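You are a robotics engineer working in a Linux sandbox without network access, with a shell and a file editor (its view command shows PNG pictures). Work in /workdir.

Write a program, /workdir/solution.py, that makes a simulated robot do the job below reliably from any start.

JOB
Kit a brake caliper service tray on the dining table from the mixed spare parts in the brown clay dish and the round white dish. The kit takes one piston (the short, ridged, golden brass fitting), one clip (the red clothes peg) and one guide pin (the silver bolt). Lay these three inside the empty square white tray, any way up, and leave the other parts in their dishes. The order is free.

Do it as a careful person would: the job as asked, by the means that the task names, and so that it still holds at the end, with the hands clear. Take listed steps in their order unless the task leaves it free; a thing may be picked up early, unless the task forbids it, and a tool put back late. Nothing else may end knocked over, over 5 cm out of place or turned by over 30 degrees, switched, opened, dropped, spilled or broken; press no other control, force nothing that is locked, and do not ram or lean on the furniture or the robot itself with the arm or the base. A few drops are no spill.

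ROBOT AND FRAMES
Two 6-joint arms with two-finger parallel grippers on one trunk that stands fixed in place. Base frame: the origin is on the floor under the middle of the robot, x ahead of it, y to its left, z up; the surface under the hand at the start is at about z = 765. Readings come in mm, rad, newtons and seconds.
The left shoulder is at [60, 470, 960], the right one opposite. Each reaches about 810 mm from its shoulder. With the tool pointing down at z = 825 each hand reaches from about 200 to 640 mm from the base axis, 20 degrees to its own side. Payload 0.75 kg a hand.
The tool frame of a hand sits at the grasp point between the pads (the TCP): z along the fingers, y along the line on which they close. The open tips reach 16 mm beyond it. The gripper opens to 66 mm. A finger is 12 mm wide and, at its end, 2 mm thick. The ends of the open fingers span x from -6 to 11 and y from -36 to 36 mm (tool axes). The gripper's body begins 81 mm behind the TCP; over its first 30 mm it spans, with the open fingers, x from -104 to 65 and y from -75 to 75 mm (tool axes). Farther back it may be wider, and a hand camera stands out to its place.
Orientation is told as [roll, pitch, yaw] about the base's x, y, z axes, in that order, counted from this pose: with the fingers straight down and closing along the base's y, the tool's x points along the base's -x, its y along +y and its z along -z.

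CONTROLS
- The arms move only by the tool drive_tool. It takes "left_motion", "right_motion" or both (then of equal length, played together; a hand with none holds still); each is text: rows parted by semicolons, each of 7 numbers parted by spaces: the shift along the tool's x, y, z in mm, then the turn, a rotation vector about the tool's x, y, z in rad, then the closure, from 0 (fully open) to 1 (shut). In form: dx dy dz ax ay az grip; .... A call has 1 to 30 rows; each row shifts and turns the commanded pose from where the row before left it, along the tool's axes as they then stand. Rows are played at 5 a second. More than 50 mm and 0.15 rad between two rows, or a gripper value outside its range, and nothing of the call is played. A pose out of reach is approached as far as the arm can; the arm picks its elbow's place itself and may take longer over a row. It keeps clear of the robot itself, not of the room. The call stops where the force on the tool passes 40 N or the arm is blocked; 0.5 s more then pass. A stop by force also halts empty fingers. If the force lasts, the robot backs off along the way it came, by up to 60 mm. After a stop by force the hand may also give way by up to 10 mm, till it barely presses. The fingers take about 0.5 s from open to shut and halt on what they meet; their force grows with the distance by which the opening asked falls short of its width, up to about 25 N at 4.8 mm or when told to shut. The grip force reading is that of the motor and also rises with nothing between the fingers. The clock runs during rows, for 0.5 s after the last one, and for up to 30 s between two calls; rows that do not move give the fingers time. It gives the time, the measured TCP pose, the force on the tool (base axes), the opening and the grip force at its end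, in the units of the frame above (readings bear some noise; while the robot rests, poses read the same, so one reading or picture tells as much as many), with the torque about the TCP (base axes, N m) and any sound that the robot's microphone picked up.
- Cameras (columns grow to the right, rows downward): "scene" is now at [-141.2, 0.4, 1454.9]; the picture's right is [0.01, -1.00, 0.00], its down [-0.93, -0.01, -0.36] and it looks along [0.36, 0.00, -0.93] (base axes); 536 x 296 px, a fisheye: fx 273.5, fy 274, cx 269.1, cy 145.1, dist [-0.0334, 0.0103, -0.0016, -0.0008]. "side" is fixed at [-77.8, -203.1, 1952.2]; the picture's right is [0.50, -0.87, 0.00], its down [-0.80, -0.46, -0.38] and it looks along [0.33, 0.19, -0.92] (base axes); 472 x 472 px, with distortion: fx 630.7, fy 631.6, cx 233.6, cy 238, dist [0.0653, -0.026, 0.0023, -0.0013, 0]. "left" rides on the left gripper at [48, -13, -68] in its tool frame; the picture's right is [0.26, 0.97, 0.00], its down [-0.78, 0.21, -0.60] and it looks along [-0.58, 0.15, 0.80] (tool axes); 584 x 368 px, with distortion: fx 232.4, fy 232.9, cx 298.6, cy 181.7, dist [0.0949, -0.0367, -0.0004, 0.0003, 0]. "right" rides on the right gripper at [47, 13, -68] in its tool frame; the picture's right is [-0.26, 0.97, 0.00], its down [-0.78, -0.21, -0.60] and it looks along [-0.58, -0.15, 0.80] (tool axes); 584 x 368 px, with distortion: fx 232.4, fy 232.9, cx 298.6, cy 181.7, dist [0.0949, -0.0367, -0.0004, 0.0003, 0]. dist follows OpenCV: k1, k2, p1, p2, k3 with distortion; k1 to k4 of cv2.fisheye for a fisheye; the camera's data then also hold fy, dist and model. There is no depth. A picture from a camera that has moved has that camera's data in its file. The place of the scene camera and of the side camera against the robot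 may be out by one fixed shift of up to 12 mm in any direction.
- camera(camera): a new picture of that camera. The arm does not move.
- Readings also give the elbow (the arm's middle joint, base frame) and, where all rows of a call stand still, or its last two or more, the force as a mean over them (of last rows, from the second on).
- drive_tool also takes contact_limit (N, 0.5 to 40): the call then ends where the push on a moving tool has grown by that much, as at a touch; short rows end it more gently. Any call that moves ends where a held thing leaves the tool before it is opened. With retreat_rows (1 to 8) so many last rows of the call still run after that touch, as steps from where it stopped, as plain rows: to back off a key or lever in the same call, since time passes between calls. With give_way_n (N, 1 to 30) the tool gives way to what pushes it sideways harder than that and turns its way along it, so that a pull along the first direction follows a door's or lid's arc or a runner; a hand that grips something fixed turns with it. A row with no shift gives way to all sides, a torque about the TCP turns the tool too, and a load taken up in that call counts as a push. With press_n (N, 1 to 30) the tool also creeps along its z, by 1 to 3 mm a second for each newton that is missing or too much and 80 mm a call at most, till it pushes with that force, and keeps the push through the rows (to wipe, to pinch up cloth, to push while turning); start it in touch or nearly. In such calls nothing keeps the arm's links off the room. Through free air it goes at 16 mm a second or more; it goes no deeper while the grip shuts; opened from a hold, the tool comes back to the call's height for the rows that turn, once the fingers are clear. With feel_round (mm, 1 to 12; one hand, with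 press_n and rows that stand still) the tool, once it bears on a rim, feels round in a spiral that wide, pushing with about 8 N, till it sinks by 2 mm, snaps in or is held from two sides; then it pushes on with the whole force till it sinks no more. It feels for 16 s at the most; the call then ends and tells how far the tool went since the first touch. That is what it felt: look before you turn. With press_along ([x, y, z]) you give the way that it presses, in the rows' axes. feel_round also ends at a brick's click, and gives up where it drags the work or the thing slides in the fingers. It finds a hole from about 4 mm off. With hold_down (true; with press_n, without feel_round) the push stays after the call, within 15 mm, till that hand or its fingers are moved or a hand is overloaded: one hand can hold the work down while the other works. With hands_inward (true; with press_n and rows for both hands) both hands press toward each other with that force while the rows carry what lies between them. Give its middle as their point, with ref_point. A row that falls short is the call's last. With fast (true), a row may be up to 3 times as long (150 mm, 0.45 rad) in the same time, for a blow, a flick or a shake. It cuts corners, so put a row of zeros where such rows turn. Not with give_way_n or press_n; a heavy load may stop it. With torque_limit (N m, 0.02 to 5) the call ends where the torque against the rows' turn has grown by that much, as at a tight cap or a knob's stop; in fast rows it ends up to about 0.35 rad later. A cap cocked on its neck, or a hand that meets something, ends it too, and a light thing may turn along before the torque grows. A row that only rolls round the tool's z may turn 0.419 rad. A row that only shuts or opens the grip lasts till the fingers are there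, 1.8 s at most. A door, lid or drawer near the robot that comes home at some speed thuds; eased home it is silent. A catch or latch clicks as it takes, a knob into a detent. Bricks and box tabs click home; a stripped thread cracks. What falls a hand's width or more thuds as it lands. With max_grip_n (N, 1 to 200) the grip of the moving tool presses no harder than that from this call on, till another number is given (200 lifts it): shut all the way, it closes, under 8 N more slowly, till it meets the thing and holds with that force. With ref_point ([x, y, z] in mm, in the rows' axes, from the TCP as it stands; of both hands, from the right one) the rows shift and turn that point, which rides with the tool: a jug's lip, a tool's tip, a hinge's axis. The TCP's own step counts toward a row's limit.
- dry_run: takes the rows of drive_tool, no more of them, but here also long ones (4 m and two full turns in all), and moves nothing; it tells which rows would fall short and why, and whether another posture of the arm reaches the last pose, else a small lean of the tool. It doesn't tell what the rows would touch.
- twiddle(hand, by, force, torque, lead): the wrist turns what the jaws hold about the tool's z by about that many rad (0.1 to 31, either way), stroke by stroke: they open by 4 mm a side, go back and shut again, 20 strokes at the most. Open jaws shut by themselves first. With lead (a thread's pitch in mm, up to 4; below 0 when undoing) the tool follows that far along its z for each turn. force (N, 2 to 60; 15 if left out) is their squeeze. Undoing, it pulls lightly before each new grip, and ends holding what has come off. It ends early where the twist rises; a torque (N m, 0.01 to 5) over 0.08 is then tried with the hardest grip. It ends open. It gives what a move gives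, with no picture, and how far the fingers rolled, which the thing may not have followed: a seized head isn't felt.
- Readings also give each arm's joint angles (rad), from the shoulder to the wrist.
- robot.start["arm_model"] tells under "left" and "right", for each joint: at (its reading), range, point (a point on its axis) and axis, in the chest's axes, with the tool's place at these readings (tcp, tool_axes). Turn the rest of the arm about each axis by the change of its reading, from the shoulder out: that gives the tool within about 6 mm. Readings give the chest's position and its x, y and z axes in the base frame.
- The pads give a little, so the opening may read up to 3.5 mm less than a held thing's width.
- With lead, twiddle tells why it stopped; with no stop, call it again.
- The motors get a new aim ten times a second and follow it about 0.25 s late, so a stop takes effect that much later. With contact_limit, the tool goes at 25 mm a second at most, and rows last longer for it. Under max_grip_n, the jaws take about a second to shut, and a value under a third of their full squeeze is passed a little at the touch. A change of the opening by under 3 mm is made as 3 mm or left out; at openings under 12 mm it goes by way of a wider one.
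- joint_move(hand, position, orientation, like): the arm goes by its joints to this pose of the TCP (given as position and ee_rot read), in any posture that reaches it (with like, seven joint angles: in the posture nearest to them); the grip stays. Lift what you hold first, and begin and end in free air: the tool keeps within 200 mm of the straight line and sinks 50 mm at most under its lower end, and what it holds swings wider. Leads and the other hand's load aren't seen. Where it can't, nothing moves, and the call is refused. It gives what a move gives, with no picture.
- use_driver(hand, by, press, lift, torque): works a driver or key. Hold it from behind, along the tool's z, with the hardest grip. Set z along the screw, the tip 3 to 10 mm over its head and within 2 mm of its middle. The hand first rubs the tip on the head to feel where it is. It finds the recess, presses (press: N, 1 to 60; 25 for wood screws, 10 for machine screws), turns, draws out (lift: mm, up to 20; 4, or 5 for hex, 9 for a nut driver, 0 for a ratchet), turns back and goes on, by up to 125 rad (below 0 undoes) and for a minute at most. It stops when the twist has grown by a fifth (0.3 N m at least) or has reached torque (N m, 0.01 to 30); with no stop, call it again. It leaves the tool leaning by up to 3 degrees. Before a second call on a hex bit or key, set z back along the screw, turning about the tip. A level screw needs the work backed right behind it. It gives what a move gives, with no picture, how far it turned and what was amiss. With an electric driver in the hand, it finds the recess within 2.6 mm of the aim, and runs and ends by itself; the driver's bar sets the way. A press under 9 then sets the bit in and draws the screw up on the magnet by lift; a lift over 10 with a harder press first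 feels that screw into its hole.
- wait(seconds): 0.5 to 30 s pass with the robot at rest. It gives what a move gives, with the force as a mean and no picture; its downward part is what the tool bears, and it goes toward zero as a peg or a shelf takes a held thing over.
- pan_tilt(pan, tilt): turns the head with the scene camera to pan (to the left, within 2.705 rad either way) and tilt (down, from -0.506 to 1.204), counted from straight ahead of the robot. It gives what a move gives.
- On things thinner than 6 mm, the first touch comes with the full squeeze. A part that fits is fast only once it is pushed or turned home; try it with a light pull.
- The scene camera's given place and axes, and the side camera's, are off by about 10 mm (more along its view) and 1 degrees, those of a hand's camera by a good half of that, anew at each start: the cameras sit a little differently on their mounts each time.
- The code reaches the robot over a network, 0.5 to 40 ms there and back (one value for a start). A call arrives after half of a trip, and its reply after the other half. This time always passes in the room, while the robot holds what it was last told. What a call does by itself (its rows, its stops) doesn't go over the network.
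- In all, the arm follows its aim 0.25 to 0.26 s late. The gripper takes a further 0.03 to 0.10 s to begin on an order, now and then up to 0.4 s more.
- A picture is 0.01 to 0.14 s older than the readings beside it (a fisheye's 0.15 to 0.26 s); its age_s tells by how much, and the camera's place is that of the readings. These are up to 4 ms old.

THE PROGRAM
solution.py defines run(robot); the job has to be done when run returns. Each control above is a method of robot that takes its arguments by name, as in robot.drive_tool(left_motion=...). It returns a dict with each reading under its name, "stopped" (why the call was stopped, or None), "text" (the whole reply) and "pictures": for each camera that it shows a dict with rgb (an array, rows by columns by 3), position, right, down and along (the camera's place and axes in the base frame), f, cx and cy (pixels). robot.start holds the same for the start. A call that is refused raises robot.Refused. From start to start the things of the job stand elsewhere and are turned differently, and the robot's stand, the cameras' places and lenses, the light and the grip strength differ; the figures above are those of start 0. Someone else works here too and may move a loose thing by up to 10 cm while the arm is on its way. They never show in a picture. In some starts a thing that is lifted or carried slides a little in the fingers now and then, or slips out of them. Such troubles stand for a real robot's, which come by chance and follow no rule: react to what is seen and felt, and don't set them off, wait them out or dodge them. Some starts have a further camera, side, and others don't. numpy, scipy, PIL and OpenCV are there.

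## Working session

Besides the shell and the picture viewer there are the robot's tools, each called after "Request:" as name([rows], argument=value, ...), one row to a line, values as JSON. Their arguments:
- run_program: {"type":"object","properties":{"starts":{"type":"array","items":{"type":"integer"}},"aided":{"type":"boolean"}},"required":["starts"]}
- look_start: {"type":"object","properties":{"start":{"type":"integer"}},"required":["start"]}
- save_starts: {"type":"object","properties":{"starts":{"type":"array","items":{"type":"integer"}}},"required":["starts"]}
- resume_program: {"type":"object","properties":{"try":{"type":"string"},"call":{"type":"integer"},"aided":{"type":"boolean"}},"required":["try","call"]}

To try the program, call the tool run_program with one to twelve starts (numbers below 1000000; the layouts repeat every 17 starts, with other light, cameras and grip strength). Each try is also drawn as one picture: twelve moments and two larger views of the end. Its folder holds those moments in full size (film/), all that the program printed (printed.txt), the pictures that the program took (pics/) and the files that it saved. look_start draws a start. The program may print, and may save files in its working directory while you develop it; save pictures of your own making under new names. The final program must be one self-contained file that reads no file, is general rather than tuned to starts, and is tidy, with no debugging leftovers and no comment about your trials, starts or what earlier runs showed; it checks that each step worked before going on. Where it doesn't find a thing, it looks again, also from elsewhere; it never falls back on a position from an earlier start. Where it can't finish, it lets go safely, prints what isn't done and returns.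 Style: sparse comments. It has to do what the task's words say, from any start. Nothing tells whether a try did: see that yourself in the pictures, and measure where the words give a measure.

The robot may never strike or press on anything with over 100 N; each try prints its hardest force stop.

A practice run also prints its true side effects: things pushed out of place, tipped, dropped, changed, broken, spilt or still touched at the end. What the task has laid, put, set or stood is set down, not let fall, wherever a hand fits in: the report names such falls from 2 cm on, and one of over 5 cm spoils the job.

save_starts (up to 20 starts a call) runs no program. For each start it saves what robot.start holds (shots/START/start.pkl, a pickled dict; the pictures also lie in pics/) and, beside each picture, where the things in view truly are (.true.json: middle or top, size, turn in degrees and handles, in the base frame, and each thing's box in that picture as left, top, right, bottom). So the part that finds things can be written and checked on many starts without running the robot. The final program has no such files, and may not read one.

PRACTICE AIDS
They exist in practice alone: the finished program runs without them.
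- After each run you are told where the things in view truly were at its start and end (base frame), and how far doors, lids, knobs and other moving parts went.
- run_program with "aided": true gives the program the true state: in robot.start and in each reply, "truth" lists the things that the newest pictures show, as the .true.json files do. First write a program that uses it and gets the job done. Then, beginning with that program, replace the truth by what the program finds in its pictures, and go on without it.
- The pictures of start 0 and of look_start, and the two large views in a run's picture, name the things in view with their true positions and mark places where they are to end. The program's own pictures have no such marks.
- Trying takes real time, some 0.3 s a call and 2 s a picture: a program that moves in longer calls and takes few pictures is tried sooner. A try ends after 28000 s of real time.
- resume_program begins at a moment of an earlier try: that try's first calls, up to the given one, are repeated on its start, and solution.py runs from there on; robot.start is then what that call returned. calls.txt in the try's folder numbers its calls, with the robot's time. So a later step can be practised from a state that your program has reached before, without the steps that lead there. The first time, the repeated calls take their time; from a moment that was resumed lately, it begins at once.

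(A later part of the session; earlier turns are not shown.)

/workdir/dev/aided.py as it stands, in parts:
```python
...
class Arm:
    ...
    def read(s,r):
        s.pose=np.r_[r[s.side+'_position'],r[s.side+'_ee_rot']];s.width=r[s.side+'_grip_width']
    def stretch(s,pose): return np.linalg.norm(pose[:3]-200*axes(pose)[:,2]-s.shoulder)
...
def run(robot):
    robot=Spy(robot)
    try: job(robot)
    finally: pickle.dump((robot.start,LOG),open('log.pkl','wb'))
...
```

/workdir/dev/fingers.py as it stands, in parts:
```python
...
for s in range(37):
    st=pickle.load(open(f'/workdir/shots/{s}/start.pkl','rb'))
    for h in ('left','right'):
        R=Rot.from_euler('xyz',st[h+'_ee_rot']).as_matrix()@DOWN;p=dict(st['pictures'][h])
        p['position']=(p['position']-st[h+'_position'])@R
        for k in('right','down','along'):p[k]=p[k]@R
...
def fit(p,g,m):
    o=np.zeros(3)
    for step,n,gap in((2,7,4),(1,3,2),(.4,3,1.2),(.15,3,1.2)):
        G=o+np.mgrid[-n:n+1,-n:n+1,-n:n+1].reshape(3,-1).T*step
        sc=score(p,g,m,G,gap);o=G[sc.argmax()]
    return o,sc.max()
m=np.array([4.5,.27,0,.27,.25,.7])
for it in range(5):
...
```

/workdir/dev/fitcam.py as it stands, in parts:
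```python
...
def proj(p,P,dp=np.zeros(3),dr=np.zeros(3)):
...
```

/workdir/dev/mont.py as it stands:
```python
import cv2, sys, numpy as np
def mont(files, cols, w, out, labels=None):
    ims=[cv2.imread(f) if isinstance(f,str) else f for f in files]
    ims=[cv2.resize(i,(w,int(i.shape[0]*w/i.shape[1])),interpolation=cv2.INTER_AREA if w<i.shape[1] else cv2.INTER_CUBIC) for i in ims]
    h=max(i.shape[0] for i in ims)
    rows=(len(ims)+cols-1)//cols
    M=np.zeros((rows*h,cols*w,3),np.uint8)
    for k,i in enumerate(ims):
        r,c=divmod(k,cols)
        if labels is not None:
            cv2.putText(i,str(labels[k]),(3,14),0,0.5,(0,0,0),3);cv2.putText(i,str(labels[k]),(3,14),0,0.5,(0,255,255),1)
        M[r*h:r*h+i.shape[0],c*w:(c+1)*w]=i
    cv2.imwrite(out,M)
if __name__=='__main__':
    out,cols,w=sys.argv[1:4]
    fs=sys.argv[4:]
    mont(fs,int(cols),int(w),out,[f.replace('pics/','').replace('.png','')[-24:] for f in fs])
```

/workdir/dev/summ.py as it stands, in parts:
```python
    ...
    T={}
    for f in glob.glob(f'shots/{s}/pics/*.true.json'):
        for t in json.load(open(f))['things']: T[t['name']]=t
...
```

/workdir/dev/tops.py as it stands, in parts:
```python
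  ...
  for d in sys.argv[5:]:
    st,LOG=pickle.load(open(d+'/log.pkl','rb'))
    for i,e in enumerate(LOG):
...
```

View /workdir/dev/m.png

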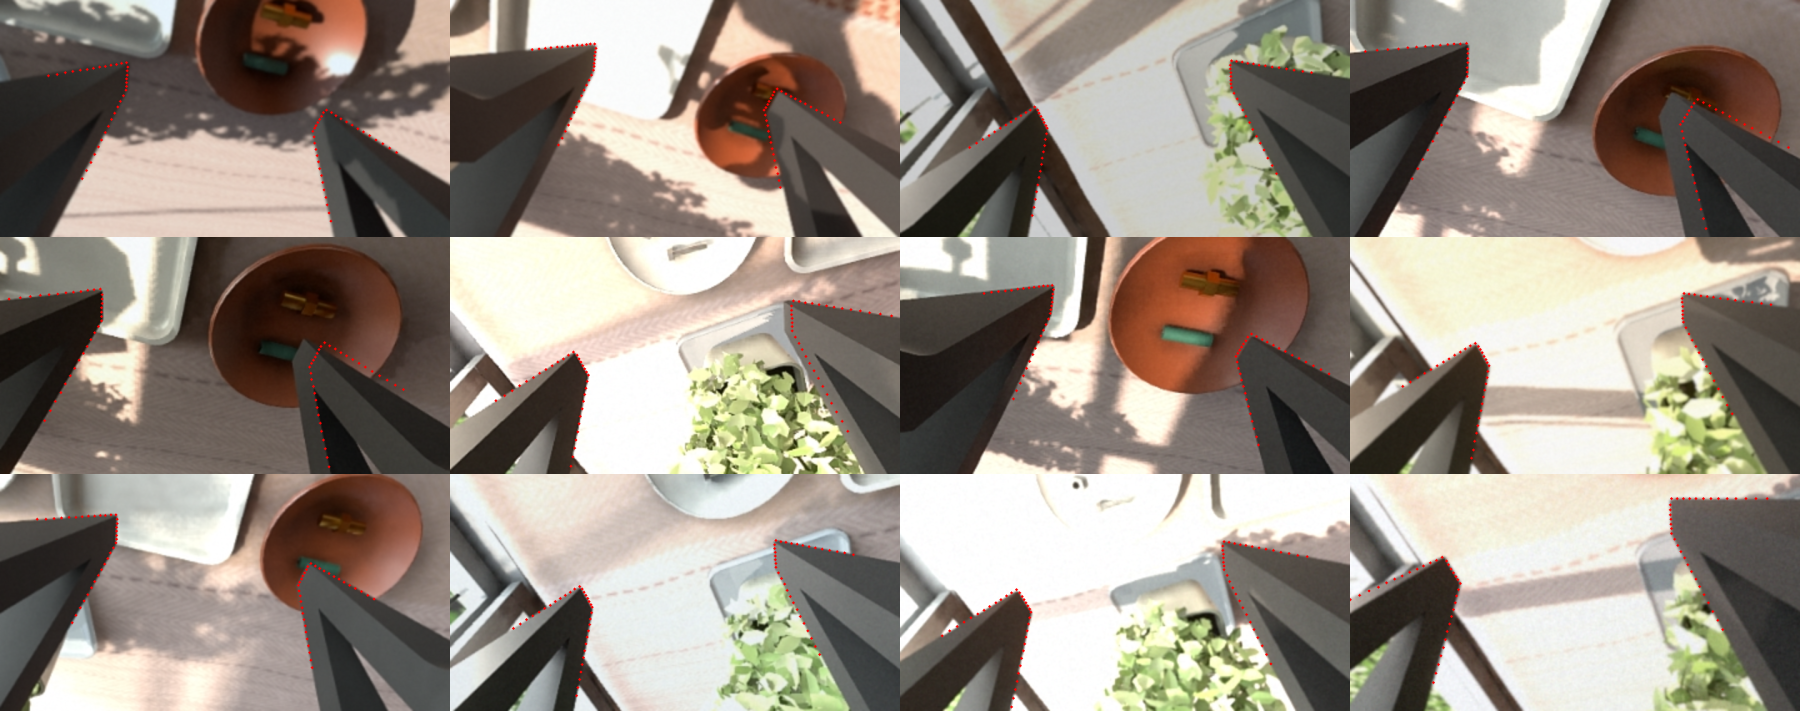

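```bash
cd /workdir && ls runs dev && cat > dev/fingers2.py <<'EOF'
import re
src=open('/workdir/dev/fingers.py').read()
exec(src[:src.index('m=np.array([4.5')])
from scipy.optimize import least_squares
from scipy.sparse import lil_matrix
X0=2.7
def outline(m):
    w,a,b,c,d,t=m
    segs=[]
    for s in(-1,1):
        A=np.array([X0-w,33*s,16]);B=np.array([X0+w,33*s,16]);C=B+[0,t*s,0]
        segs.append((np.linspace(A+40*np.array([-a,b*s,-1]),A,14),s))
        segs.append((np.linspace(A,B,8),s))
        segs.append((np.linspace(C,C+30*np.array([c,d*s,-1]),14),s))
    P=np.concatenate([q[:-1] for q,s in segs]);Q=np.concatenate([q[1:] for q,s in segs]);S=np.concatenate([[s]*(len(q)-1) for q,s in segs])
    return P,Q,S
m=np.array([4.7,.3,0.02,.25,.3,.5])
for it in range(4):
    O=[fit(p,g,m) for s,h,p,g in D];A=np.array([o for o,_ in O])
    E=[]
    P,Q,S=outline(m)
    for (s,h,p,g),o in zip(D,A):
        gg=cv2.GaussianBlur(p['rgb'].max(2).astype(np.float32),(0,0),1)
        a=proj(p,P-o);b=proj(p,Q-o);d=b-a;d/=np.linalg.norm(d,axis=-1,keepdims=True)
        n=np.stack([d[...,1],-d[...,0]],-1)*S[:,None];mid=(a+b)/2
        ts=np.arange(-6,6.01,.2);u=mid[:,None]+ts[:,None]*n[:,None]
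        f=lambda u:map_coordinates(gg,[u[...,1],u[...,0]],order=3,mode='nearest')
        gr=f(u+n[:,None])-f(u-n[:,None]);k=gr.argmax(1)
        E.append((u[np.arange(len(k)),k],(gr.max(1)>20)*1.))
    def res(x):
        P,Q,S=outline(x[:6]);r=[]
        for i,((s,h,p,g),(e,w)) in enumerate(zip(D,E)):
            o=x[6+6*i:12+6*i]
            a=proj(p,P,o[:3],o[3:]/57.3);b=proj(p,Q,o[:3],o[3:]/57.3);d=b-a;d/=np.linalg.norm(d,axis=-1,keepdims=True)
            r.append(np.r_[((e-a)[:,0]*d[:,1]-(e-a)[:,1]*d[:,0])*w/.5,o[3:]/.5,o[:3]/8])
        return np.concatenate(r)
    n=len(P)+6;J=lil_matrix((n*len(D),6+6*len(D)));J[:,:6]=1
    for i in range(len(D)):J[n*i:n*i+n,6+6*i:12+6*i]=1
    o=least_squares(res,np.r_[m,np.c_[A,A*0].ravel()],jac_sparsity=J,loss='soft_l1',x_scale='jac',max_nfev=30)
    m=o.x[:6];B=o.x[6:].reshape(-1,6)
    print(m.round(3),B[0::2].mean(0).round(1),B[1::2].mean(0).round(1),B.std(0).round(1),np.median(np.abs(o.fun)).round(2),np.mean([s for _,s in O]).round(3),(B[:,:3]-A).mean(0).round(1),(B[:,:3]-A).std(0).round(1))
EOF
python3 dev/fingers2.py
```

```text
dev:
aided.py
errs.py
fingers.py
fitcam.py
m.png
m2.png
m3.png
mont.py
show.py
summ.py
tops.py

runs:
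002_start0
003_start1
003_start7
003_start8
005_start10
005_start11
005_start12
005_start16
005_start18
005_start2
005_start25
005_start3
005_start4
005_start5
005_start6
005_start9
[4.91  0.337 0.086 0.209 0.417 1.95 ] [-0.5  0.1 -1.5  0.1 -0.   0.1] [0.5 0.6 0.8 0.1 0.  0.1] [4.8 3.4 6.5 0.3 0.3 0.5] 0.19 0.298 [ 1.   0.4 -1.1] [0.5 1.1 1.3]
[4.874 0.344 0.091 0.212 0.405 2.315] [-0.6 -0.3 -0.7  0.1 -0.1 -0. ] [0.5 0.6 0.5 0.  0.1 0.2] [4.8 3.4 5.9 0.4 0.4 0.4] 0.18 0.357 [ 0.2  0.2 -0.5] [0.5 0.8 0.9]
[4.878 0.344 0.091 0.211 0.406 2.264] [-0.6 -0.3 -0.7  0.1 -0.1 -0. ] [0.5 0.6 0.5 0.  0.1 0.1] [4.8 3.4 5.9 0.4 0.4 0.4] 0.17 0.358 [ 0.1  0.2 -0.5] [0.5 0.8 0.9]
[4.879 0.344 0.091 0.211 0.406 2.263] [-0.6 -0.3 -0.7  0.1 -0.1 -0. ] [0.5 0.6 0.5 0.  0.1 0.2] [4.8 3.4 5.9 0.4 0.4 0.4] 0.17 0.358 [ 0.1  0.2 -0.5] [0.5 0.8 0.9]
```

```bash
cd /workdir && cat > dev/p1_view.py <<'EOF'
"""Kit the service tray: brass piston, red clip and silver guide pin from the two dishes."""
from dataclasses import dataclass

import cv2
import numpy as np
from scipy import ndimage
from scipy.spatial import cKDTree
from scipy.spatial.transform import Rotation

# Lengths are in mm. A pose is [x, y, z, roll, pitch, yaw] of the TCP in the base frame.
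TABLE = 766.0
FLOOR = TABLE + 4.5
DOWN = np.diag([-1.0, 1.0, -1.0])
OPEN = 66.0
TIP = np.array([2.7, 0.0, 16.0])


def tool_axes(pose):
    return Rotation.from_euler("xyz", pose[..., 3:]).as_matrix() @ DOWN


def unit(angle):
    return np.array([np.cos(angle), np.sin(angle)])


def wrap(angle, period):
    return (angle + period / 2) % period - period / 2


def distance(a, b):
    return float(np.linalg.norm(a[:2] - b[:2]))


def blur(image, sigma):
    return cv2.GaussianBlur(image, (0, 0), sigma)


class View:
    """One picture with its camera; for a hand camera, also where the hand stood."""

    def __init__(self, picture, pose=None, opening=OPEN):
        self.rgb = np.ascontiguousarray(picture["rgb"])
        self.given_place = np.array(picture["position"], float)
        self.place = self.given_place
        self.axes = np.array([picture["right"], picture["down"], picture["along"]], float).T
        self.focal = np.array([picture["f"], picture.get("fy", picture["f"])])
        self.middle = np.array([picture["cx"], picture["cy"]])
        self.dist = np.r_[picture.get("dist", []), np.zeros(5)]
        self.fisheye = picture.get("model") == "fisheye"
        self.pose, self.opening = pose, opening
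        self.clear = np.ones(self.rgb.shape[:2], np.uint8)

    def project(self, points):
        q = (points - self.place) @ self.axes
        xy = q[..., :2] / np.maximum(q[..., 2:], 1.0)
        r = np.linalg.norm(xy, axis=-1, keepdims=True) + 1e-9
        k = self.dist
        if self.fisheye:
            t = np.arctan(r)
            scale = t * (1 + k[0] * t**2 + k[1] * t**4 + k[2] * t**6 + k[3] * t**8) / r
        else:
            r = np.minimum(r, 1.6)
            scale = 1 + k[0] * r**2 + k[1] * r**4 + k[4] * r**6
        return xy * scale * self.focal + self.middle

    def project_tool(self, points):
        return self.project(self.pose[:3] + points @ tool_axes(self.pose).T)

    def remount(self, offset):
        """Shift a hand camera by its mounting error and mask out the fingers."""
        self.place = self.given_place + tool_axes(self.pose) @ offset
        self.clear[:] = 1
        wedge = np.array([[-6, -1, 1], [6, -1, 1], [6, 3, 1], [-26, 3, -60], [15, 18, -38],
                          [17, 42, -42], [20, 60, -60]], float)
        for side in (-1, 1):
            corners = self.project_tool((wedge + TIP + [0, self.opening / 2, 0]) * [1, side, 1])
            below = corners + [0, len(self.clear)]
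            below = below[corners[:, 1] > corners[:3, 1].max() + 20]
            hull = cv2.convexHull(np.clip(corners, -3000, 3000).astype(np.int32))
            cv2.fillConvexPoly(self.clear, hull, 0)
        self.clear[int(0.8 * len(self.clear)):] = 0

    def plan(self, grid, z):
        """The picture as seen from straight above on the level z, and where that is valid."""
        uv = self.project(grid.points(z)).astype(np.float32)
        image = cv2.remap(self.rgb, uv, None, cv2.INTER_LINEAR, borderMode=cv2.BORDER_REPLICATE)
        return image.astype(np.float32), cv2.remap(self.clear, uv, None, cv2.INTER_NEAREST) > 0


class Grid:
    """A patch of the table; rows run along x and columns along y."""

    def __init__(self, middle, half, cell):
        self.cell = cell
        count = np.ceil(np.broadcast_to(half, 2) / cell).astype(int)
        self.origin = np.asarray(middle[:2], float) - count * cell
        self.shape = tuple(2 * count + 1)

    def xy(self, index):
        return self.origin + np.asarray(index) * self.cell

    def points(self, z):
        xy = self.xy(np.moveaxis(np.indices(self.shape), 0, -1))
        return np.dstack([xy, np.full(self.shape, z)])


def finger_outline(opening):
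    """Short pieces (start, end, side) of the fingers' silhouettes in the tool frame."""
    corners = np.array([[-18.7, 3.6, -40], [-4.9, 0, 0], [4.9, 0, 0], [4.9, 2.3, 0],
                        [11.2, 14.5, -30]]) + TIP + [0, opening / 2, 0]
    lines = [np.linspace(corners[i], corners[i + 1], n) for i, n in ((0, 14), (1, 8), (3, 14))]
    starts = np.concatenate([line[:-1] for line in lines])
    ends = np.concatenate([line[1:] for line in lines])
    mirror = [1, -1, 1]
    return np.r_[starts, starts * mirror], np.r_[ends, ends * mirror], np.repeat([1, -1], len(ends))


def mounting_error(views):
    """The hand camera's shift (tool axes) that lays the modelled fingers on the seen ones."""
    offset = np.zeros(3)
    for step, count, gap in ((2.0, 9, 4.0), (1.0, 3, 2.0), (0.3, 3, 1.2)):
        trials = offset + step * (np.indices([2 * count + 1] * 3).reshape(3, -1).T - count)
        score = 0
        for view in views:
            light = blur(np.log(view.rgb.max(2).astype(np.float32) + 25), 1.2)
            shifts = (trials - (view.place - view.given_place) @ tool_axes(view.pose))[:, None]
            starts, ends, side = finger_outline(view.opening)
            a, b = view.project_tool(starts - shifts), view.project_tool(ends - shifts)
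            outward = (b - a)[..., ::-1] * [1, -1] * side[:, None]
            outward *= gap / np.linalg.norm(outward, axis=-1, keepdims=True)
            outside, inside = (cv2.remap(light, ((a + b) / 2 + s * outward).astype(np.float32), None,
                                         cv2.INTER_LINEAR, borderMode=cv2.BORDER_REPLICATE)
                               for s in (1, -1))
            score = score + np.tanh((outside - inside) * gap / 2).mean(1)
        offset = trials[np.argmax(score)]
    return offset
EOF
cat > dev/data.py <<'EOF'
import pickle,glob,os,sys,re,json
import numpy as np
sys.path.insert(0,'/workdir/dev')
from mont import mont
NS={}
for f in sorted(glob.glob('/workdir/dev/p[12]_*.py')): exec(compile(open(f).read(),f,'exec'),globals())
np.set_printoptions(suppress=True,linewidth=200,precision=2)
def pose_of(r,h): return np.r_[r[h+'_position'],r[h+'_ee_rot']]
def load(d):
    st,LOG=pickle.load(open(d+'/log.pkl','rb'))
    out=[];s=d.split('/')[-1].replace('_start','_')
    T0={t['name']:t for t in st.get('truth',[])}
    for i,e in [(-1,dict(reply=st,state=st,tag='start',truth=LOG[5]['truth']))]+list(enumerate(LOG)):
        for c,p in e['reply'].get('pictures',{}).items():
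            v=View(p,pose_of(e['state'],c),e['state'][c+'_grip_width']) if c in('left','right') else View(p)
            v.cam,v.tag,v.truth,v.run,v.i=c,e['tag'],e['truth'],s,i;v.label=f"{s} {i} {c} {v.tag}"
            out.append(v)
    cf=d+'/mount.pkl'
    if not os.path.exists(cf):
        pickle.dump({h:mounting_error([v for v in out if v.cam==h and v.opening>65][:3]) for h in('left','right')},open(cf,'wb'))
    M=pickle.load(open(cf,'rb'))
    for v in out:
        if v.cam in M: v.remount(M[v.cam])
    return out
def shots():
    out=[]
    for d in sorted(glob.glob('/workdir/shots/*'),key=lambda d:int(d.split('/')[-1])):
        st=pickle.load(open(d+'/start.pkl','rb'));T={}
        for f in glob.glob(d+'/pics/*.true.json'):
            for t in json.load(open(f))['things']: T[t['name']]=t
        for c,p in st['pictures'].items():
            v=View(p,pose_of(st,c)) if c in('left','right') else View(p)
            if c in('left','right'):
                cf=f'{d}/mount_{c}.npy'
                if not os.path.exists(cf): np.save(cf,mounting_error([v]))
                v.remount(np.load(cf))
            v.cam,v.tag,v.truth,v.run,v.i=c,'shot',T,'s'+d.split('/')[-1],0;v.label=f"{v.run} {c} shot";out.append(v)
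    return out
def views(pat,runs='00[35]*'):
    return [v for d in sorted(glob.glob('/workdir/runs/'+runs)) if os.path.exists(d+'/log.pkl') for v in load(d) if re.search(pat,v.label)]
def bgr(im,ok=None):
    o=np.clip(im,0,255).astype(np.uint8)[...,::-1].copy()
    if ok is not None: o[~ok]=o[~ok]//3+np.array([60,0,0],np.uint8)
    return o
EOF
python3 - <<'EOF'
exec(open('/workdir/dev/data.py').read())
import time;t=time.time()
V=views('(left|right) .*(coupling|bolt) (110|40)','005*');print(time.time()-t)
ims=[];lab=[]
for n in('hose coupling','coach bolt'):
  for v in V:
    if n not in v.tag: continue
    t=v.truth[n];g=Grid(t['centre'],45,.5);im,ok=v.plan(g,t['centre'][2]);o=bgr(im,ok)
    cv2.drawMarker(o,(90,90),(255,0,0),0,8);ims.append(o);lab.append(v.run[4:]+' '+v.tag[-3:])
mont(ims,12,150,'/workdir/dev/m.png',lab)
V=views('(left|right) .*(40|over|survey)','005_start[34]')[::2]
mont([bgr(v.rgb,v.clear>0) for v in V[:8]],4,400,'/workdir/dev/m2.png')
EOF
```

```text
10.600015640258789
```

View /workdir/dev/m.png

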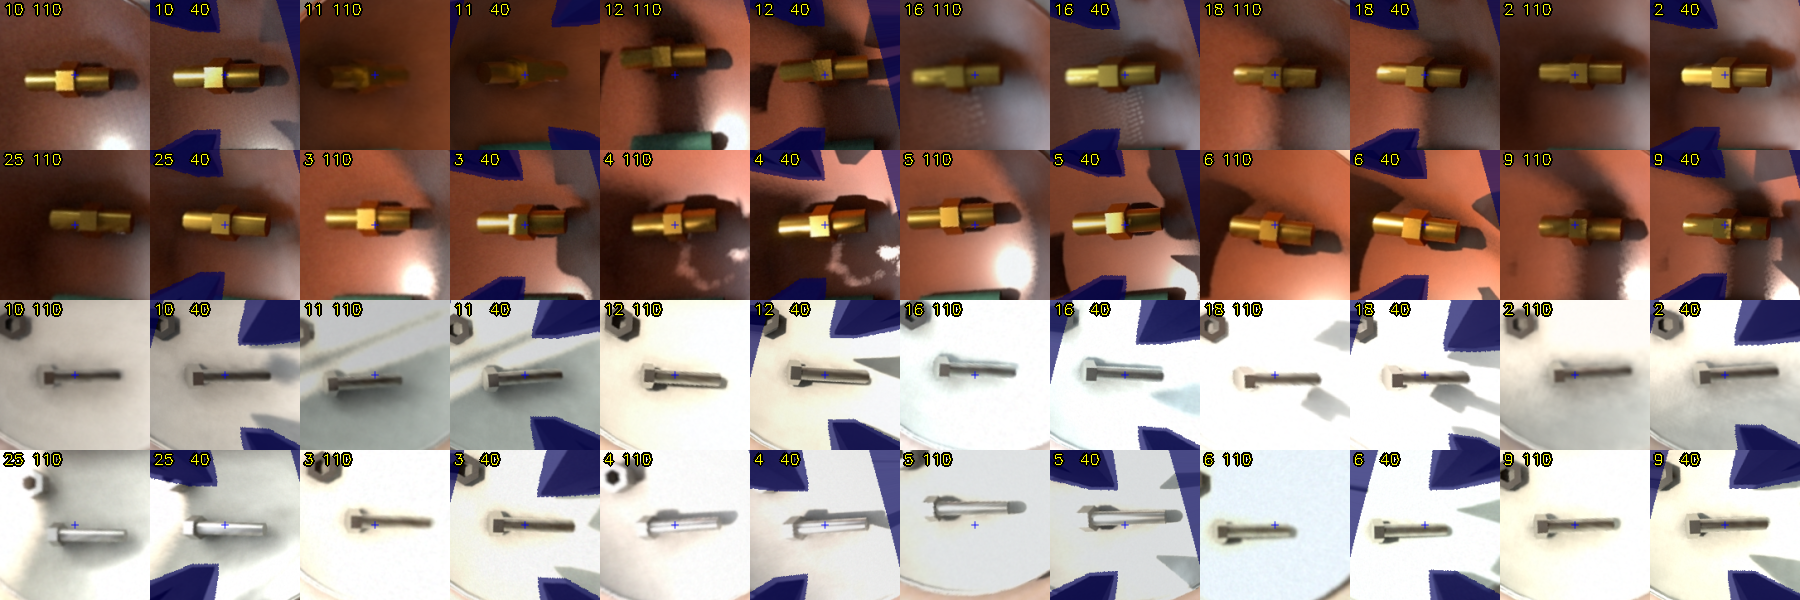

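View /workdir/dev/m2.png

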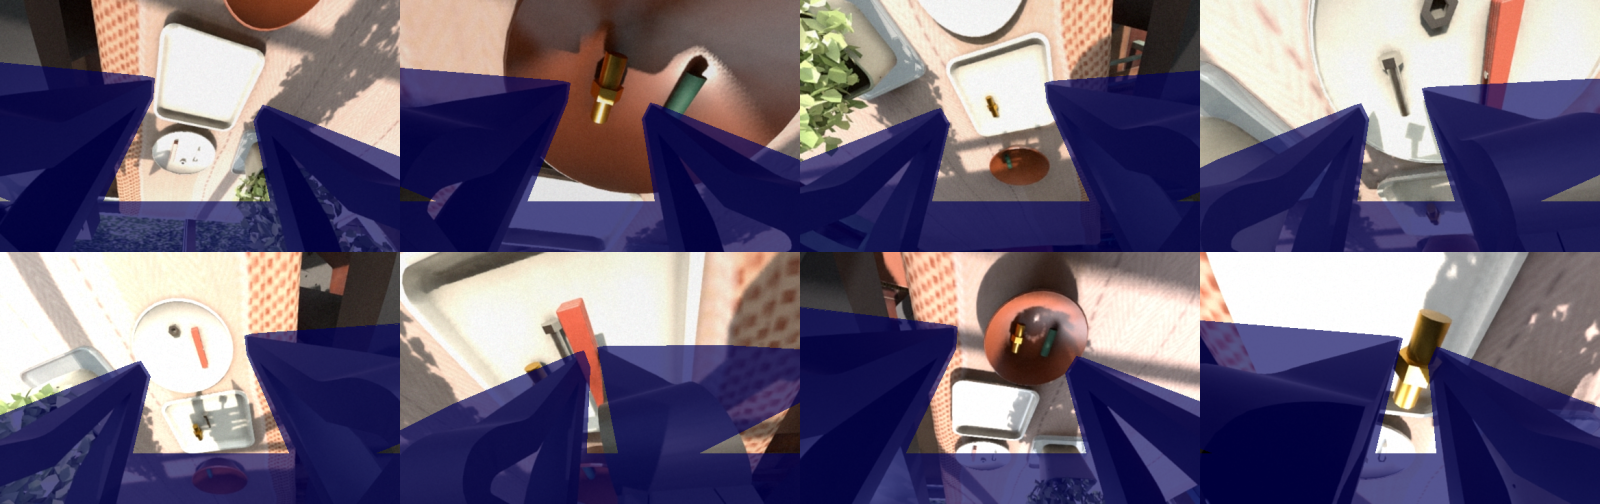

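```bash
cd /workdir; ls; ls dev runs; cat dev/p1_view.py; cat dev/data.py
```

```text
dev
pics
runs
shots
solution.py
start0
dev:
aided.py
data.py
errs.py
fingers.py
fingers2.py
fitcam.py
m.png
m2.png
m3.png
mont.py
p1_view.py
show.py
summ.py
tops.py

runs:
002_start0
003_start1
003_start7
003_start8
005_start10
005_start11
005_start12
005_start16
005_start18
005_start2
005_start25
005_start3
005_start4
005_start5
005_start6
005_start9
"""Kit the service tray: brass piston, red clip and silver guide pin from the two dishes."""
from dataclasses import dataclass

import cv2
import numpy as np
from scipy import ndimage
from scipy.spatial import cKDTree
from scipy.spatial.transform import Rotation

# Lengths are in mm. A pose is [x, y, z, roll, pitch, yaw] of the TCP in the base frame.
TABLE = 766.0
FLOOR = TABLE + 4.5
DOWN = np.diag([-1.0, 1.0, -1.0])
OPEN = 66.0
TIP = np.array([2.7, 0.0, 16.0])


def tool_axes(pose):
    return Rotation.from_euler("xyz", pose[..., 3:]).as_matrix() @ DOWN


def unit(angle):
    return np.array([np.cos(angle), np.sin(angle)])


def wrap(angle, period):
    return (angle + period / 2) % period - period / 2


def distance(a, b):
    return float(np.linalg.norm(a[:2] - b[:2]))


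def blur(image, sigma):
    return cv2.GaussianBlur(image, (0, 0), sigma)


class View:
    """One picture with its camera; for a hand camera, also where the hand stood."""

    def __init__(self, picture, pose=None, opening=OPEN):
        self.rgb = np.ascontiguousarray(picture["rgb"])
        self.given_place = np.array(picture["position"], float)
        self.place = self.given_place
        self.axes = np.array([picture["right"], picture["down"], picture["along"]], float).T
        self.focal = np.array([picture["f"], picture.get("fy", picture["f"])])
        self.middle = np.array([picture["cx"], picture["cy"]])
        self.dist = np.r_[picture.get("dist", []), np.zeros(5)]
        self.fisheye = picture.get("model") == "fisheye"
        self.pose, self.opening = pose, opening
        self.clear = np.ones(self.rgb.shape[:2], np.uint8)

    def project(self, points):
        q = (points - self.place) @ self.axes
        xy = q[..., :2] / np.maximum(q[..., 2:], 1.0)
        r = np.linalg.norm(xy, axis=-1, keepdims=True) + 1e-9
        k = self.dist
        if self.fisheye:
            t = np.arctan(r)
            scale = t * (1 + k[0] * t**2 + k[1] * t**4 + k[2] * t**6 + k[3] * t**8) / r
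        else:
            r = np.minimum(r, 1.6)
            scale = 1 + k[0] * r**2 + k[1] * r**4 + k[4] * r**6
        return xy * scale * self.focal + self.middle

    def project_tool(self, points):
        return self.project(self.pose[:3] + points @ tool_axes(self.pose).T)

    def remount(self, offset):
        """Shift a hand camera by its mounting error and mask out the fingers."""
        self.place = self.given_place + tool_axes(self.pose) @ offset
        self.clear[:] = 1
        wedge = np.array([[-6, -1, 1], [6, -1, 1], [6, 3, 1], [-26, 3, -60], [15, 18, -38],
                          [17, 42, -42], [20, 60, -60]], float)
        for side in (-1, 1):
            corners = self.project_tool((wedge + TIP + [0, self.opening / 2, 0]) * [1, side, 1])
            below = corners + [0, len(self.clear)]
            below = below[corners[:, 1] > corners[:3, 1].max() + 20]
            hull = cv2.convexHull(np.clip(corners, -3000, 3000).astype(np.int32))
            cv2.fillConvexPoly(self.clear, hull, 0)
        self.clear[int(0.8 * len(self.clear)):] = 0

    def plan(self, grid, z):
        """The picture as seen from straight above on the level z, and where that is valid."""
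        uv = self.project(grid.points(z)).astype(np.float32)
        image = cv2.remap(self.rgb, uv, None, cv2.INTER_LINEAR, borderMode=cv2.BORDER_REPLICATE)
        return image.astype(np.float32), cv2.remap(self.clear, uv, None, cv2.INTER_NEAREST) > 0


class Grid:
    """A patch of the table; rows run along x and columns along y."""

    def __init__(self, middle, half, cell):
        self.cell = cell
        count = np.ceil(np.broadcast_to(half, 2) / cell).astype(int)
        self.origin = np.asarray(middle[:2], float) - count * cell
        self.shape = tuple(2 * count + 1)

    def xy(self, index):
        return self.origin + np.asarray(index) * self.cell

    def points(self, z):
        xy = self.xy(np.moveaxis(np.indices(self.shape), 0, -1))
        return np.dstack([xy, np.full(self.shape, z)])


def finger_outline(opening):
    """Short pieces (start, end, side) of the fingers' silhouettes in the tool frame."""
    corners = np.array([[-18.7, 3.6, -40], [-4.9, 0, 0], [4.9, 0, 0], [4.9, 2.3, 0],
                        [11.2, 14.5, -30]]) + TIP + [0, opening / 2, 0]
    lines = [np.linspace(corners[i], corners[i + 1], n) for i, n in ((0, 14), (1, 8), (3, 14))]
    starts = np.concatenate([line[:-1] for line in lines])
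    ends = np.concatenate([line[1:] for line in lines])
    mirror = [1, -1, 1]
    return np.r_[starts, starts * mirror], np.r_[ends, ends * mirror], np.repeat([1, -1], len(ends))


def mounting_error(views):
    """The hand camera's shift (tool axes) that lays the modelled fingers on the seen ones."""
    offset = np.zeros(3)
    for step, count, gap in ((2.0, 9, 4.0), (1.0, 3, 2.0), (0.3, 3, 1.2)):
        trials = offset + step * (np.indices([2 * count + 1] * 3).reshape(3, -1).T - count)
        score = 0
        for view in views:
            light = blur(np.log(view.rgb.max(2).astype(np.float32) + 25), 1.2)
            shifts = (trials - (view.place - view.given_place) @ tool_axes(view.pose))[:, None]
            starts, ends, side = finger_outline(view.opening)
            a, b = view.project_tool(starts - shifts), view.project_tool(ends - shifts)
            outward = (b - a)[..., ::-1] * [1, -1] * side[:, None]
            outward *= gap / np.linalg.norm(outward, axis=-1, keepdims=True)
            outside, inside = (cv2.remap(light, ((a + b) / 2 + s * outward).astype(np.float32), None,
                                         cv2.INTER_LINEAR, borderMode=cv2.BORDER_REPLICATE)
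                               for s in (1, -1))
            score = score + np.tanh((outside - inside) * gap / 2).mean(1)
        offset = trials[np.argmax(score)]
    return offset
import pickle,glob,os,sys,re,json
import numpy as np
sys.path.insert(0,'/workdir/dev')
from mont import mont
NS={}
for f in sorted(glob.glob('/workdir/dev/p[12]_*.py')): exec(compile(open(f).read(),f,'exec'),globals())
np.set_printoptions(suppress=True,linewidth=200,precision=2)
def pose_of(r,h): return np.r_[r[h+'_position'],r[h+'_ee_rot']]
def load(d):
    st,LOG=pickle.load(open(d+'/log.pkl','rb'))
    out=[];s=d.split('/')[-1].replace('_start','_')
    T0={t['name']:t for t in st.get('truth',[])}
    for i,e in [(-1,dict(reply=st,state=st,tag='start',truth=LOG[5]['truth']))]+list(enumerate(LOG)):
        for c,p in e['reply'].get('pictures',{}).items():
            v=View(p,pose_of(e['state'],c),e['state'][c+'_grip_width']) if c in('left','right') else View(p)
            v.cam,v.tag,v.truth,v.run,v.i=c,e['tag'],e['truth'],s,i;v.label=f"{s} {i} {c} {v.tag}"
            out.append(v)
    cf=d+'/mount.pkl'
    if not os.path.exists(cf):
        pickle.dump({h:mounting_error([v for v in out if v.cam==h and v.opening>65][:3]) for h in('left','right')},open(cf,'wb'))
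    M=pickle.load(open(cf,'rb'))
    for v in out:
        if v.cam in M: v.remount(M[v.cam])
    return out
def shots():
    out=[]
    for d in sorted(glob.glob('/workdir/shots/*'),key=lambda d:int(d.split('/')[-1])):
        st=pickle.load(open(d+'/start.pkl','rb'));T={}
        for f in glob.glob(d+'/pics/*.true.json'):
            for t in json.load(open(f))['things']: T[t['name']]=t
        for c,p in st['pictures'].items():
            v=View(p,pose_of(st,c)) if c in('left','right') else View(p)
            if c in('left','right'):
                cf=f'{d}/mount_{c}.npy'
                if not os.path.exists(cf): np.save(cf,mounting_error([v]))
                v.remount(np.load(cf))
            v.cam,v.tag,v.truth,v.run,v.i=c,'shot',T,'s'+d.split('/')[-1],0;v.label=f"{v.run} {c} shot";out.append(v)
    return out
def views(pat,runs='00[35]*'):
    return [v for d in sorted(glob.glob('/workdir/runs/'+runs)) if os.path.exists(d+'/log.pkl') for v in load(d) if re.search(pat,v.label)]
def bgr(im,ok=None):
    o=np.clip(im,0,255).astype(np.uint8)[...,::-1].copy()
    if ok is not None: o[~ok]=o[~ok]//3+np.array([60,0,0],np.uint8)
    return o
```

```bash
cd /workdir; cat dev/aided.py; cat dev/mont.py; cat dev/show.py; cat dev/tops.py
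```

```text
import pickle
import numpy as np
from scipy.spatial.transform import Rotation as Rot
DOWN=np.diag([-1.,1,-1])
def axes(pose): return Rot.from_euler('xyz',pose[3:]).as_matrix()@DOWN
LOG=[];T={}
class Spy:
    def __init__(s,robot): s.r=robot;s.start=robot.start;s.Refused=robot.Refused;s.tag='';s.note(robot.start);s.last=robot.start
    def note(s,r):
        for t in r.get('truth',[]):
            o=T.get(t['name'])
            if o and np.linalg.norm(np.array(o['centre'])-t['centre'])>2.5 and 'jaw' not in t['name'] and not (t['name'] in s.tag and 'held' in s.tag):
                print('   MOVED',len(LOG),s.tag,t['name'],o['centre'],o.get('yaw'),'->',t['centre'],t.get('yaw'))
            T[t['name']]=t
    def __getattr__(s,n):
        def f(**k):
            r=getattr(s.r,n)(**k);s.note(r)
            if 'left_position' in r: s.last=r
            LOG.append(dict(call=n,args=k,reply=r,tag=s.tag,truth=dict(T),state={a:b for a,b in s.last.items() if a not in('pictures','text')}))
            if r.get('stopped'): print('   STOP',len(LOG),s.tag,r['stopped'][:150])
            if 'sound' in r.get('text','') or 'heard' in r.get('text',''): print('   SOUND',[l for l in r['text'].split('\n') if 'sound' in l or 'heard' in l])
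            return r
        return f
class Arm:
    def __init__(s,robot,side):
        s.robot,s.side=robot,side;s.sign=1 if side=='left' else -1
        s.shoulder=np.array(robot.start['chest position'])+robot.start['arm_model'][side]['point'][1]
        s.read(robot.start);s.aim=s.pose.copy();s.grip=0.
    def read(s,r):
        s.pose=np.r_[r[s.side+'_position'],r[s.side+'_ee_rot']];s.width=r[s.side+'_grip_width']
    def stretch(s,pose): return np.linalg.norm(pose[:3]-200*axes(pose)[:,2]-s.shoulder)
    def move(s,*poses,opening=None,step=25,**kw):
        if opening is not None: s.grip=1-opening/66
        path=[s.aim]
        for p in poses:
            p=np.array(p,float);d=p-path[-1]
            n=int(max(1,np.ceil(np.linalg.norm(d[:3])/step),np.ceil(np.abs(d[3:]).sum()/.13)))
            path+=list(np.linspace(path[-1],p,n+1)[1:])
        for i in range(0,len(path)-1,30):
            part=path[i:i+31]
            rows=[np.r_[(b[:3]-a[:3])@axes(a),Rot.from_matrix(axes(a).T@axes(b)).as_rotvec(),s.grip] for a,b in zip(part,part[1:])]
            r=s.robot.drive_tool(**{s.side+'_motion':'; '.join(' '.join('%.5f'%v for v in w) for w in rows)},**kw)
            s.read(r);s.aim=part[-1]
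            if r['stopped']:
                fine=np.concatenate([np.linspace(a,b,30) for a,b in zip(part,part[1:])])
                s.aim=fine[np.argmin(np.linalg.norm(fine[:,:3]-s.pose[:3],axis=1))]
                return r['stopped']
    def settle(s,pose,tol=2.5,tries=3,**kw):
        st=s.move(pose,**kw)
        for i in range(tries):
            e=pose-s.pose;e[3:]=(e[3:]+np.pi)%(2*np.pi)-np.pi
            if st or np.linalg.norm(e[:3])<tol: break
            st=s.move(s.aim+e*[1,1,1,0,0,0])
        e=pose-s.pose;print('  settle',i,np.round(e[:3],1),'bias',np.round((s.aim-s.pose)[:3],1),np.round(np.degrees((s.aim-s.pose)[3:]),1))
        return st
    def nudge(s,p,**kw):
        q=s.aim.copy();q[:3]+=p[:3]-s.pose[:3];return s.move(q,**kw)
    def touch(s,g):
        out=[]
        for i in range(12):
            z=s.pose[2];q=s.aim.copy();q[2]-=3.5;q[:2]+=np.clip(g[:2]-s.pose[:2],-3,3)*.5
            st=s.move(q);out.append((round(float(z-s.pose[2]),1),s.robot.last[s.side+'_force'][2]))
            if st or (len(out)>1 and out[-1][0]+out[-2][0]<2.5) or s.pose[2]<g[2]-10: break
        print('  touch',out,'at',np.round((s.pose-g)[:3],1),'bias',np.round((s.aim-s.pose)[:3],1))
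        q=s.aim.copy();q[2]=s.pose[2];s.move(q)
def back(pose,d,shift=0):
    q=np.array(pose,float);A=axes(q);q[:3]+=-d*A[:,2]+shift*A[:,0];return q
def up(p,z): q=np.array(p,float);q[2]=z;return q
def run(robot):
    robot=Spy(robot)
    try: job(robot)
    finally: pickle.dump((robot.start,LOG),open('log.pkl','wb'))
def lean(a,pt,yaw,pref=(0,0),wr=2.,rmax=9,f=lambda q:back(q,9)):
    best=None
    for r in range(-rmax,rmax+1,3):
        for p in range(-45,4,3):
            q=f(np.r_[pt,np.radians([r,p]),yaw])
            c=np.hypot(wr*(r-pref[0]),p-pref[1])+10*max(0,max(a.stretch(q),a.stretch(up(q,max(q[2],845))))-588)
            if best is None or c<best[0]: best=(c,q)
    return best
def job(robot):
    arms={h:Arm(robot,h) for h in('left','right')}
    def park(a):
        robot.tag='park'
        q=a.aim.copy();q[0]=min(q[0],290);q[2]=max(q[2],950)
        a.move(q,[280,a.sign*460,1000,0,0,-a.sign*np.pi/2],opening=66,step=35)
    def pic(c,tag): robot.tag=tag;robot.camera(camera=c)
    def survey(a,pt,tag,d=240):
        robot.tag='go'
        q=lean(a,np.array(pt)-[30,0,0],-a.sign*np.pi/2,f=lambda q:back(q,d,.42*(d+68)-48))[1]
        a.move(q,opening=66,step=35);pic(a.side,tag)
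    for a in arms.values(): park(a)
    robot.pan_tilt(pan=0,tilt=.8);robot.wait(seconds=0.5);pic('scene','scene')
    last=None
    for name,dx,op in (('hose coupling',36,50),('coach bolt',0,40),('clothes peg',-34,40)):
        def plan(a):
            t=T[name];c=np.array(t['centre']);y0=-a.sign*np.pi/2
            yaw=y0+(np.radians(t['yaw'])-y0+np.pi/2)%np.pi-np.pi/2
            tc=np.array(T['enamel tray']['centre']);sp=np.r_[tc[0]+dx,tc[1]+a.sign*15,777]
            c1,p=lean(a,sp,y0,wr=1.3,rmax=21)
            pr=np.degrees(p[3:5])*.5
            c2,g=lean(a,np.r_[c[:2],t['foot_top_z'][0]+7],yaw,pref=(pr[0]-a.sign*3,pr[1]))
            return c1+c2,g,p
        for attempt in range(3):
            a=min(arms.values(),key=lambda a:plan(a)[0]);h=a.side
            if last is not a:
                if last: survey(last,T['enamel tray']['centre'],'final tray');park(last)
                survey(a,T['enamel tray']['centre'],'survey tray')
            last=a
            G=lambda:plan(a)[1]
            P=lambda:plan(a)[2]
            print(name,h,'lean',np.round(np.degrees(G()[3:5])),np.round(np.degrees(P()[3:5])))
            survey(a,T[name]['centre'],name+' 240',200)
            robot.tag='go';a.move(back(G(),110,10));pic(h,name+' 110')
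            for k in range(3):
                g=G();robot.tag='go';a.settle(up(g,g[2]+32),opening=op,step=15);pic(h,name+' 40')
                if np.linalg.norm(G()[:3]-g[:3])<6: break
                a.move(back(g,90),back(G(),90))
            g=G()
            robot.tag='descend'
            a.nudge(up(g,g[2]+9),step=8);a.touch(g)
            robot.tag=name+' held close';a.move(a.aim,opening=0);w=a.width
            z=858 if name=='hose coupling' else 838
            st=a.move(up(g,z),step=15);pic('scene',name+' held lift')
            print('  width',w,a.width,'z',a.pose[2])
            if a.width>4:
                for k in range(2):
                    p=P()
                    st=a.move(up(p,z-10),step=20);pic(h,name+' held over');pic('scene',name+' held over')
                    if st or np.linalg.norm(P()[:3]-p[:3])<8: break
            ok=a.width>4
            if ok:
                p=P();a.move(up(p,p[2]+8),step=12);a.touch(p)
                ok=a.width>4
                a.move(a.aim,opening=w+14)
            robot.tag=name+' held away'
            a.move(up(a.aim,a.aim[2]+40),step=15);a.move(back(a.aim,80,20),opening=66);pic(h,name+' after')
            print('  now',T[name]['centre'],T[name]['yaw'],T[name]['tilt'])
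            if ok: break
    survey(a,T['enamel tray']['centre'],'final tray');park(a)
    pic('scene','end')
import cv2, sys, numpy as np
def mont(files, cols, w, out, labels=None):
    ims=[cv2.imread(f) if isinstance(f,str) else f for f in files]
    ims=[cv2.resize(i,(w,int(i.shape[0]*w/i.shape[1])),interpolation=cv2.INTER_AREA if w<i.shape[1] else cv2.INTER_CUBIC) for i in ims]
    h=max(i.shape[0] for i in ims)
    rows=(len(ims)+cols-1)//cols
    M=np.zeros((rows*h,cols*w,3),np.uint8)
    for k,i in enumerate(ims):
        r,c=divmod(k,cols)
        if labels is not None:
            cv2.putText(i,str(labels[k]),(3,14),0,0.5,(0,0,0),3);cv2.putText(i,str(labels[k]),(3,14),0,0.5,(0,255,255),1)
        M[r*h:r*h+i.shape[0],c*w:(c+1)*w]=i
    cv2.imwrite(out,M)
if __name__=='__main__':
    out,cols,w=sys.argv[1:4]
    fs=sys.argv[4:]
    mont(fs,int(cols),int(w),out,[f.replace('pics/','').replace('.png','')[-24:] for f in fs])
import pickle,sys,re,cv2
sys.path.insert(0,'/workdir/dev')
from mont import mont
out,cols,w,pat=sys.argv[1:5]
ims=[];lab=[]
for d in sys.argv[5:]:
    st,LOG=pickle.load(open(d+'/log.pkl','rb'))
    for i,e in enumerate(LOG):
        for c,p in e['reply'].get('pictures',{}).items():
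            l=f"{c} {e['tag']}"
            if re.search(pat,l):
                ims.append(p['rgb'][...,::-1].copy());lab.append(f"{d.split('start')[-1]} {i} {l}")
print(len(ims))
mont(ims,int(cols),int(w),out,lab)
import pickle,sys,re,cv2,numpy as np
sys.path.insert(0,'/workdir/dev')
from mont import mont
from fitcam import proj,corners
def top(p,c,half,res,z):
    g=np.arange(-half,half+res/2,res)
    X,Y=np.meshgrid(c[0]-g,c[1]-g,indexing='ij')
    uv=proj(p,np.stack([X,Y,np.full_like(X,z)],-1)).astype(np.float32)
    return cv2.remap(p['rgb'],uv[...,0],uv[...,1],cv2.INTER_LINEAR)[...,::-1].copy()
if __name__=='__main__':
  out,cols,w,pat=sys.argv[1:5]
  ims=[];lab=[]
  for d in sys.argv[5:]:
    st,LOG=pickle.load(open(d+'/log.pkl','rb'))
    for i,e in enumerate(LOG):
        for c,p in e['reply'].get('pictures',{}).items():
            l=f"{c} {e['tag']}"
            if not re.search(pat,l): continue
            n=[k for k in ('hose coupling','coach bolt','clothes peg') if k in l and 'held' not in l]
            n=n[0] if n else 'enamel tray'
            t=e['truth'][n];half=150 if n=='enamel tray' else 75;res=half/150
            z=786 if n=='enamel tray' else t['foot_top_z'][0]+10
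            im=top(p,t['centre'],half,res,z)
            q=(np.array(t['centre'])-corners(t))[[0,2,6,4]][:,1::-1]/res+150
            cv2.polylines(im,[q.astype(np.int32)],True,(255,0,0),1)
            ims.append(im);lab.append(f"{d.split('start')[-1]} {i} {c} h{int(p['position'][2]-775)}")
  print(len(ims))
  mont(ims,int(cols),int(w),out,lab)
```

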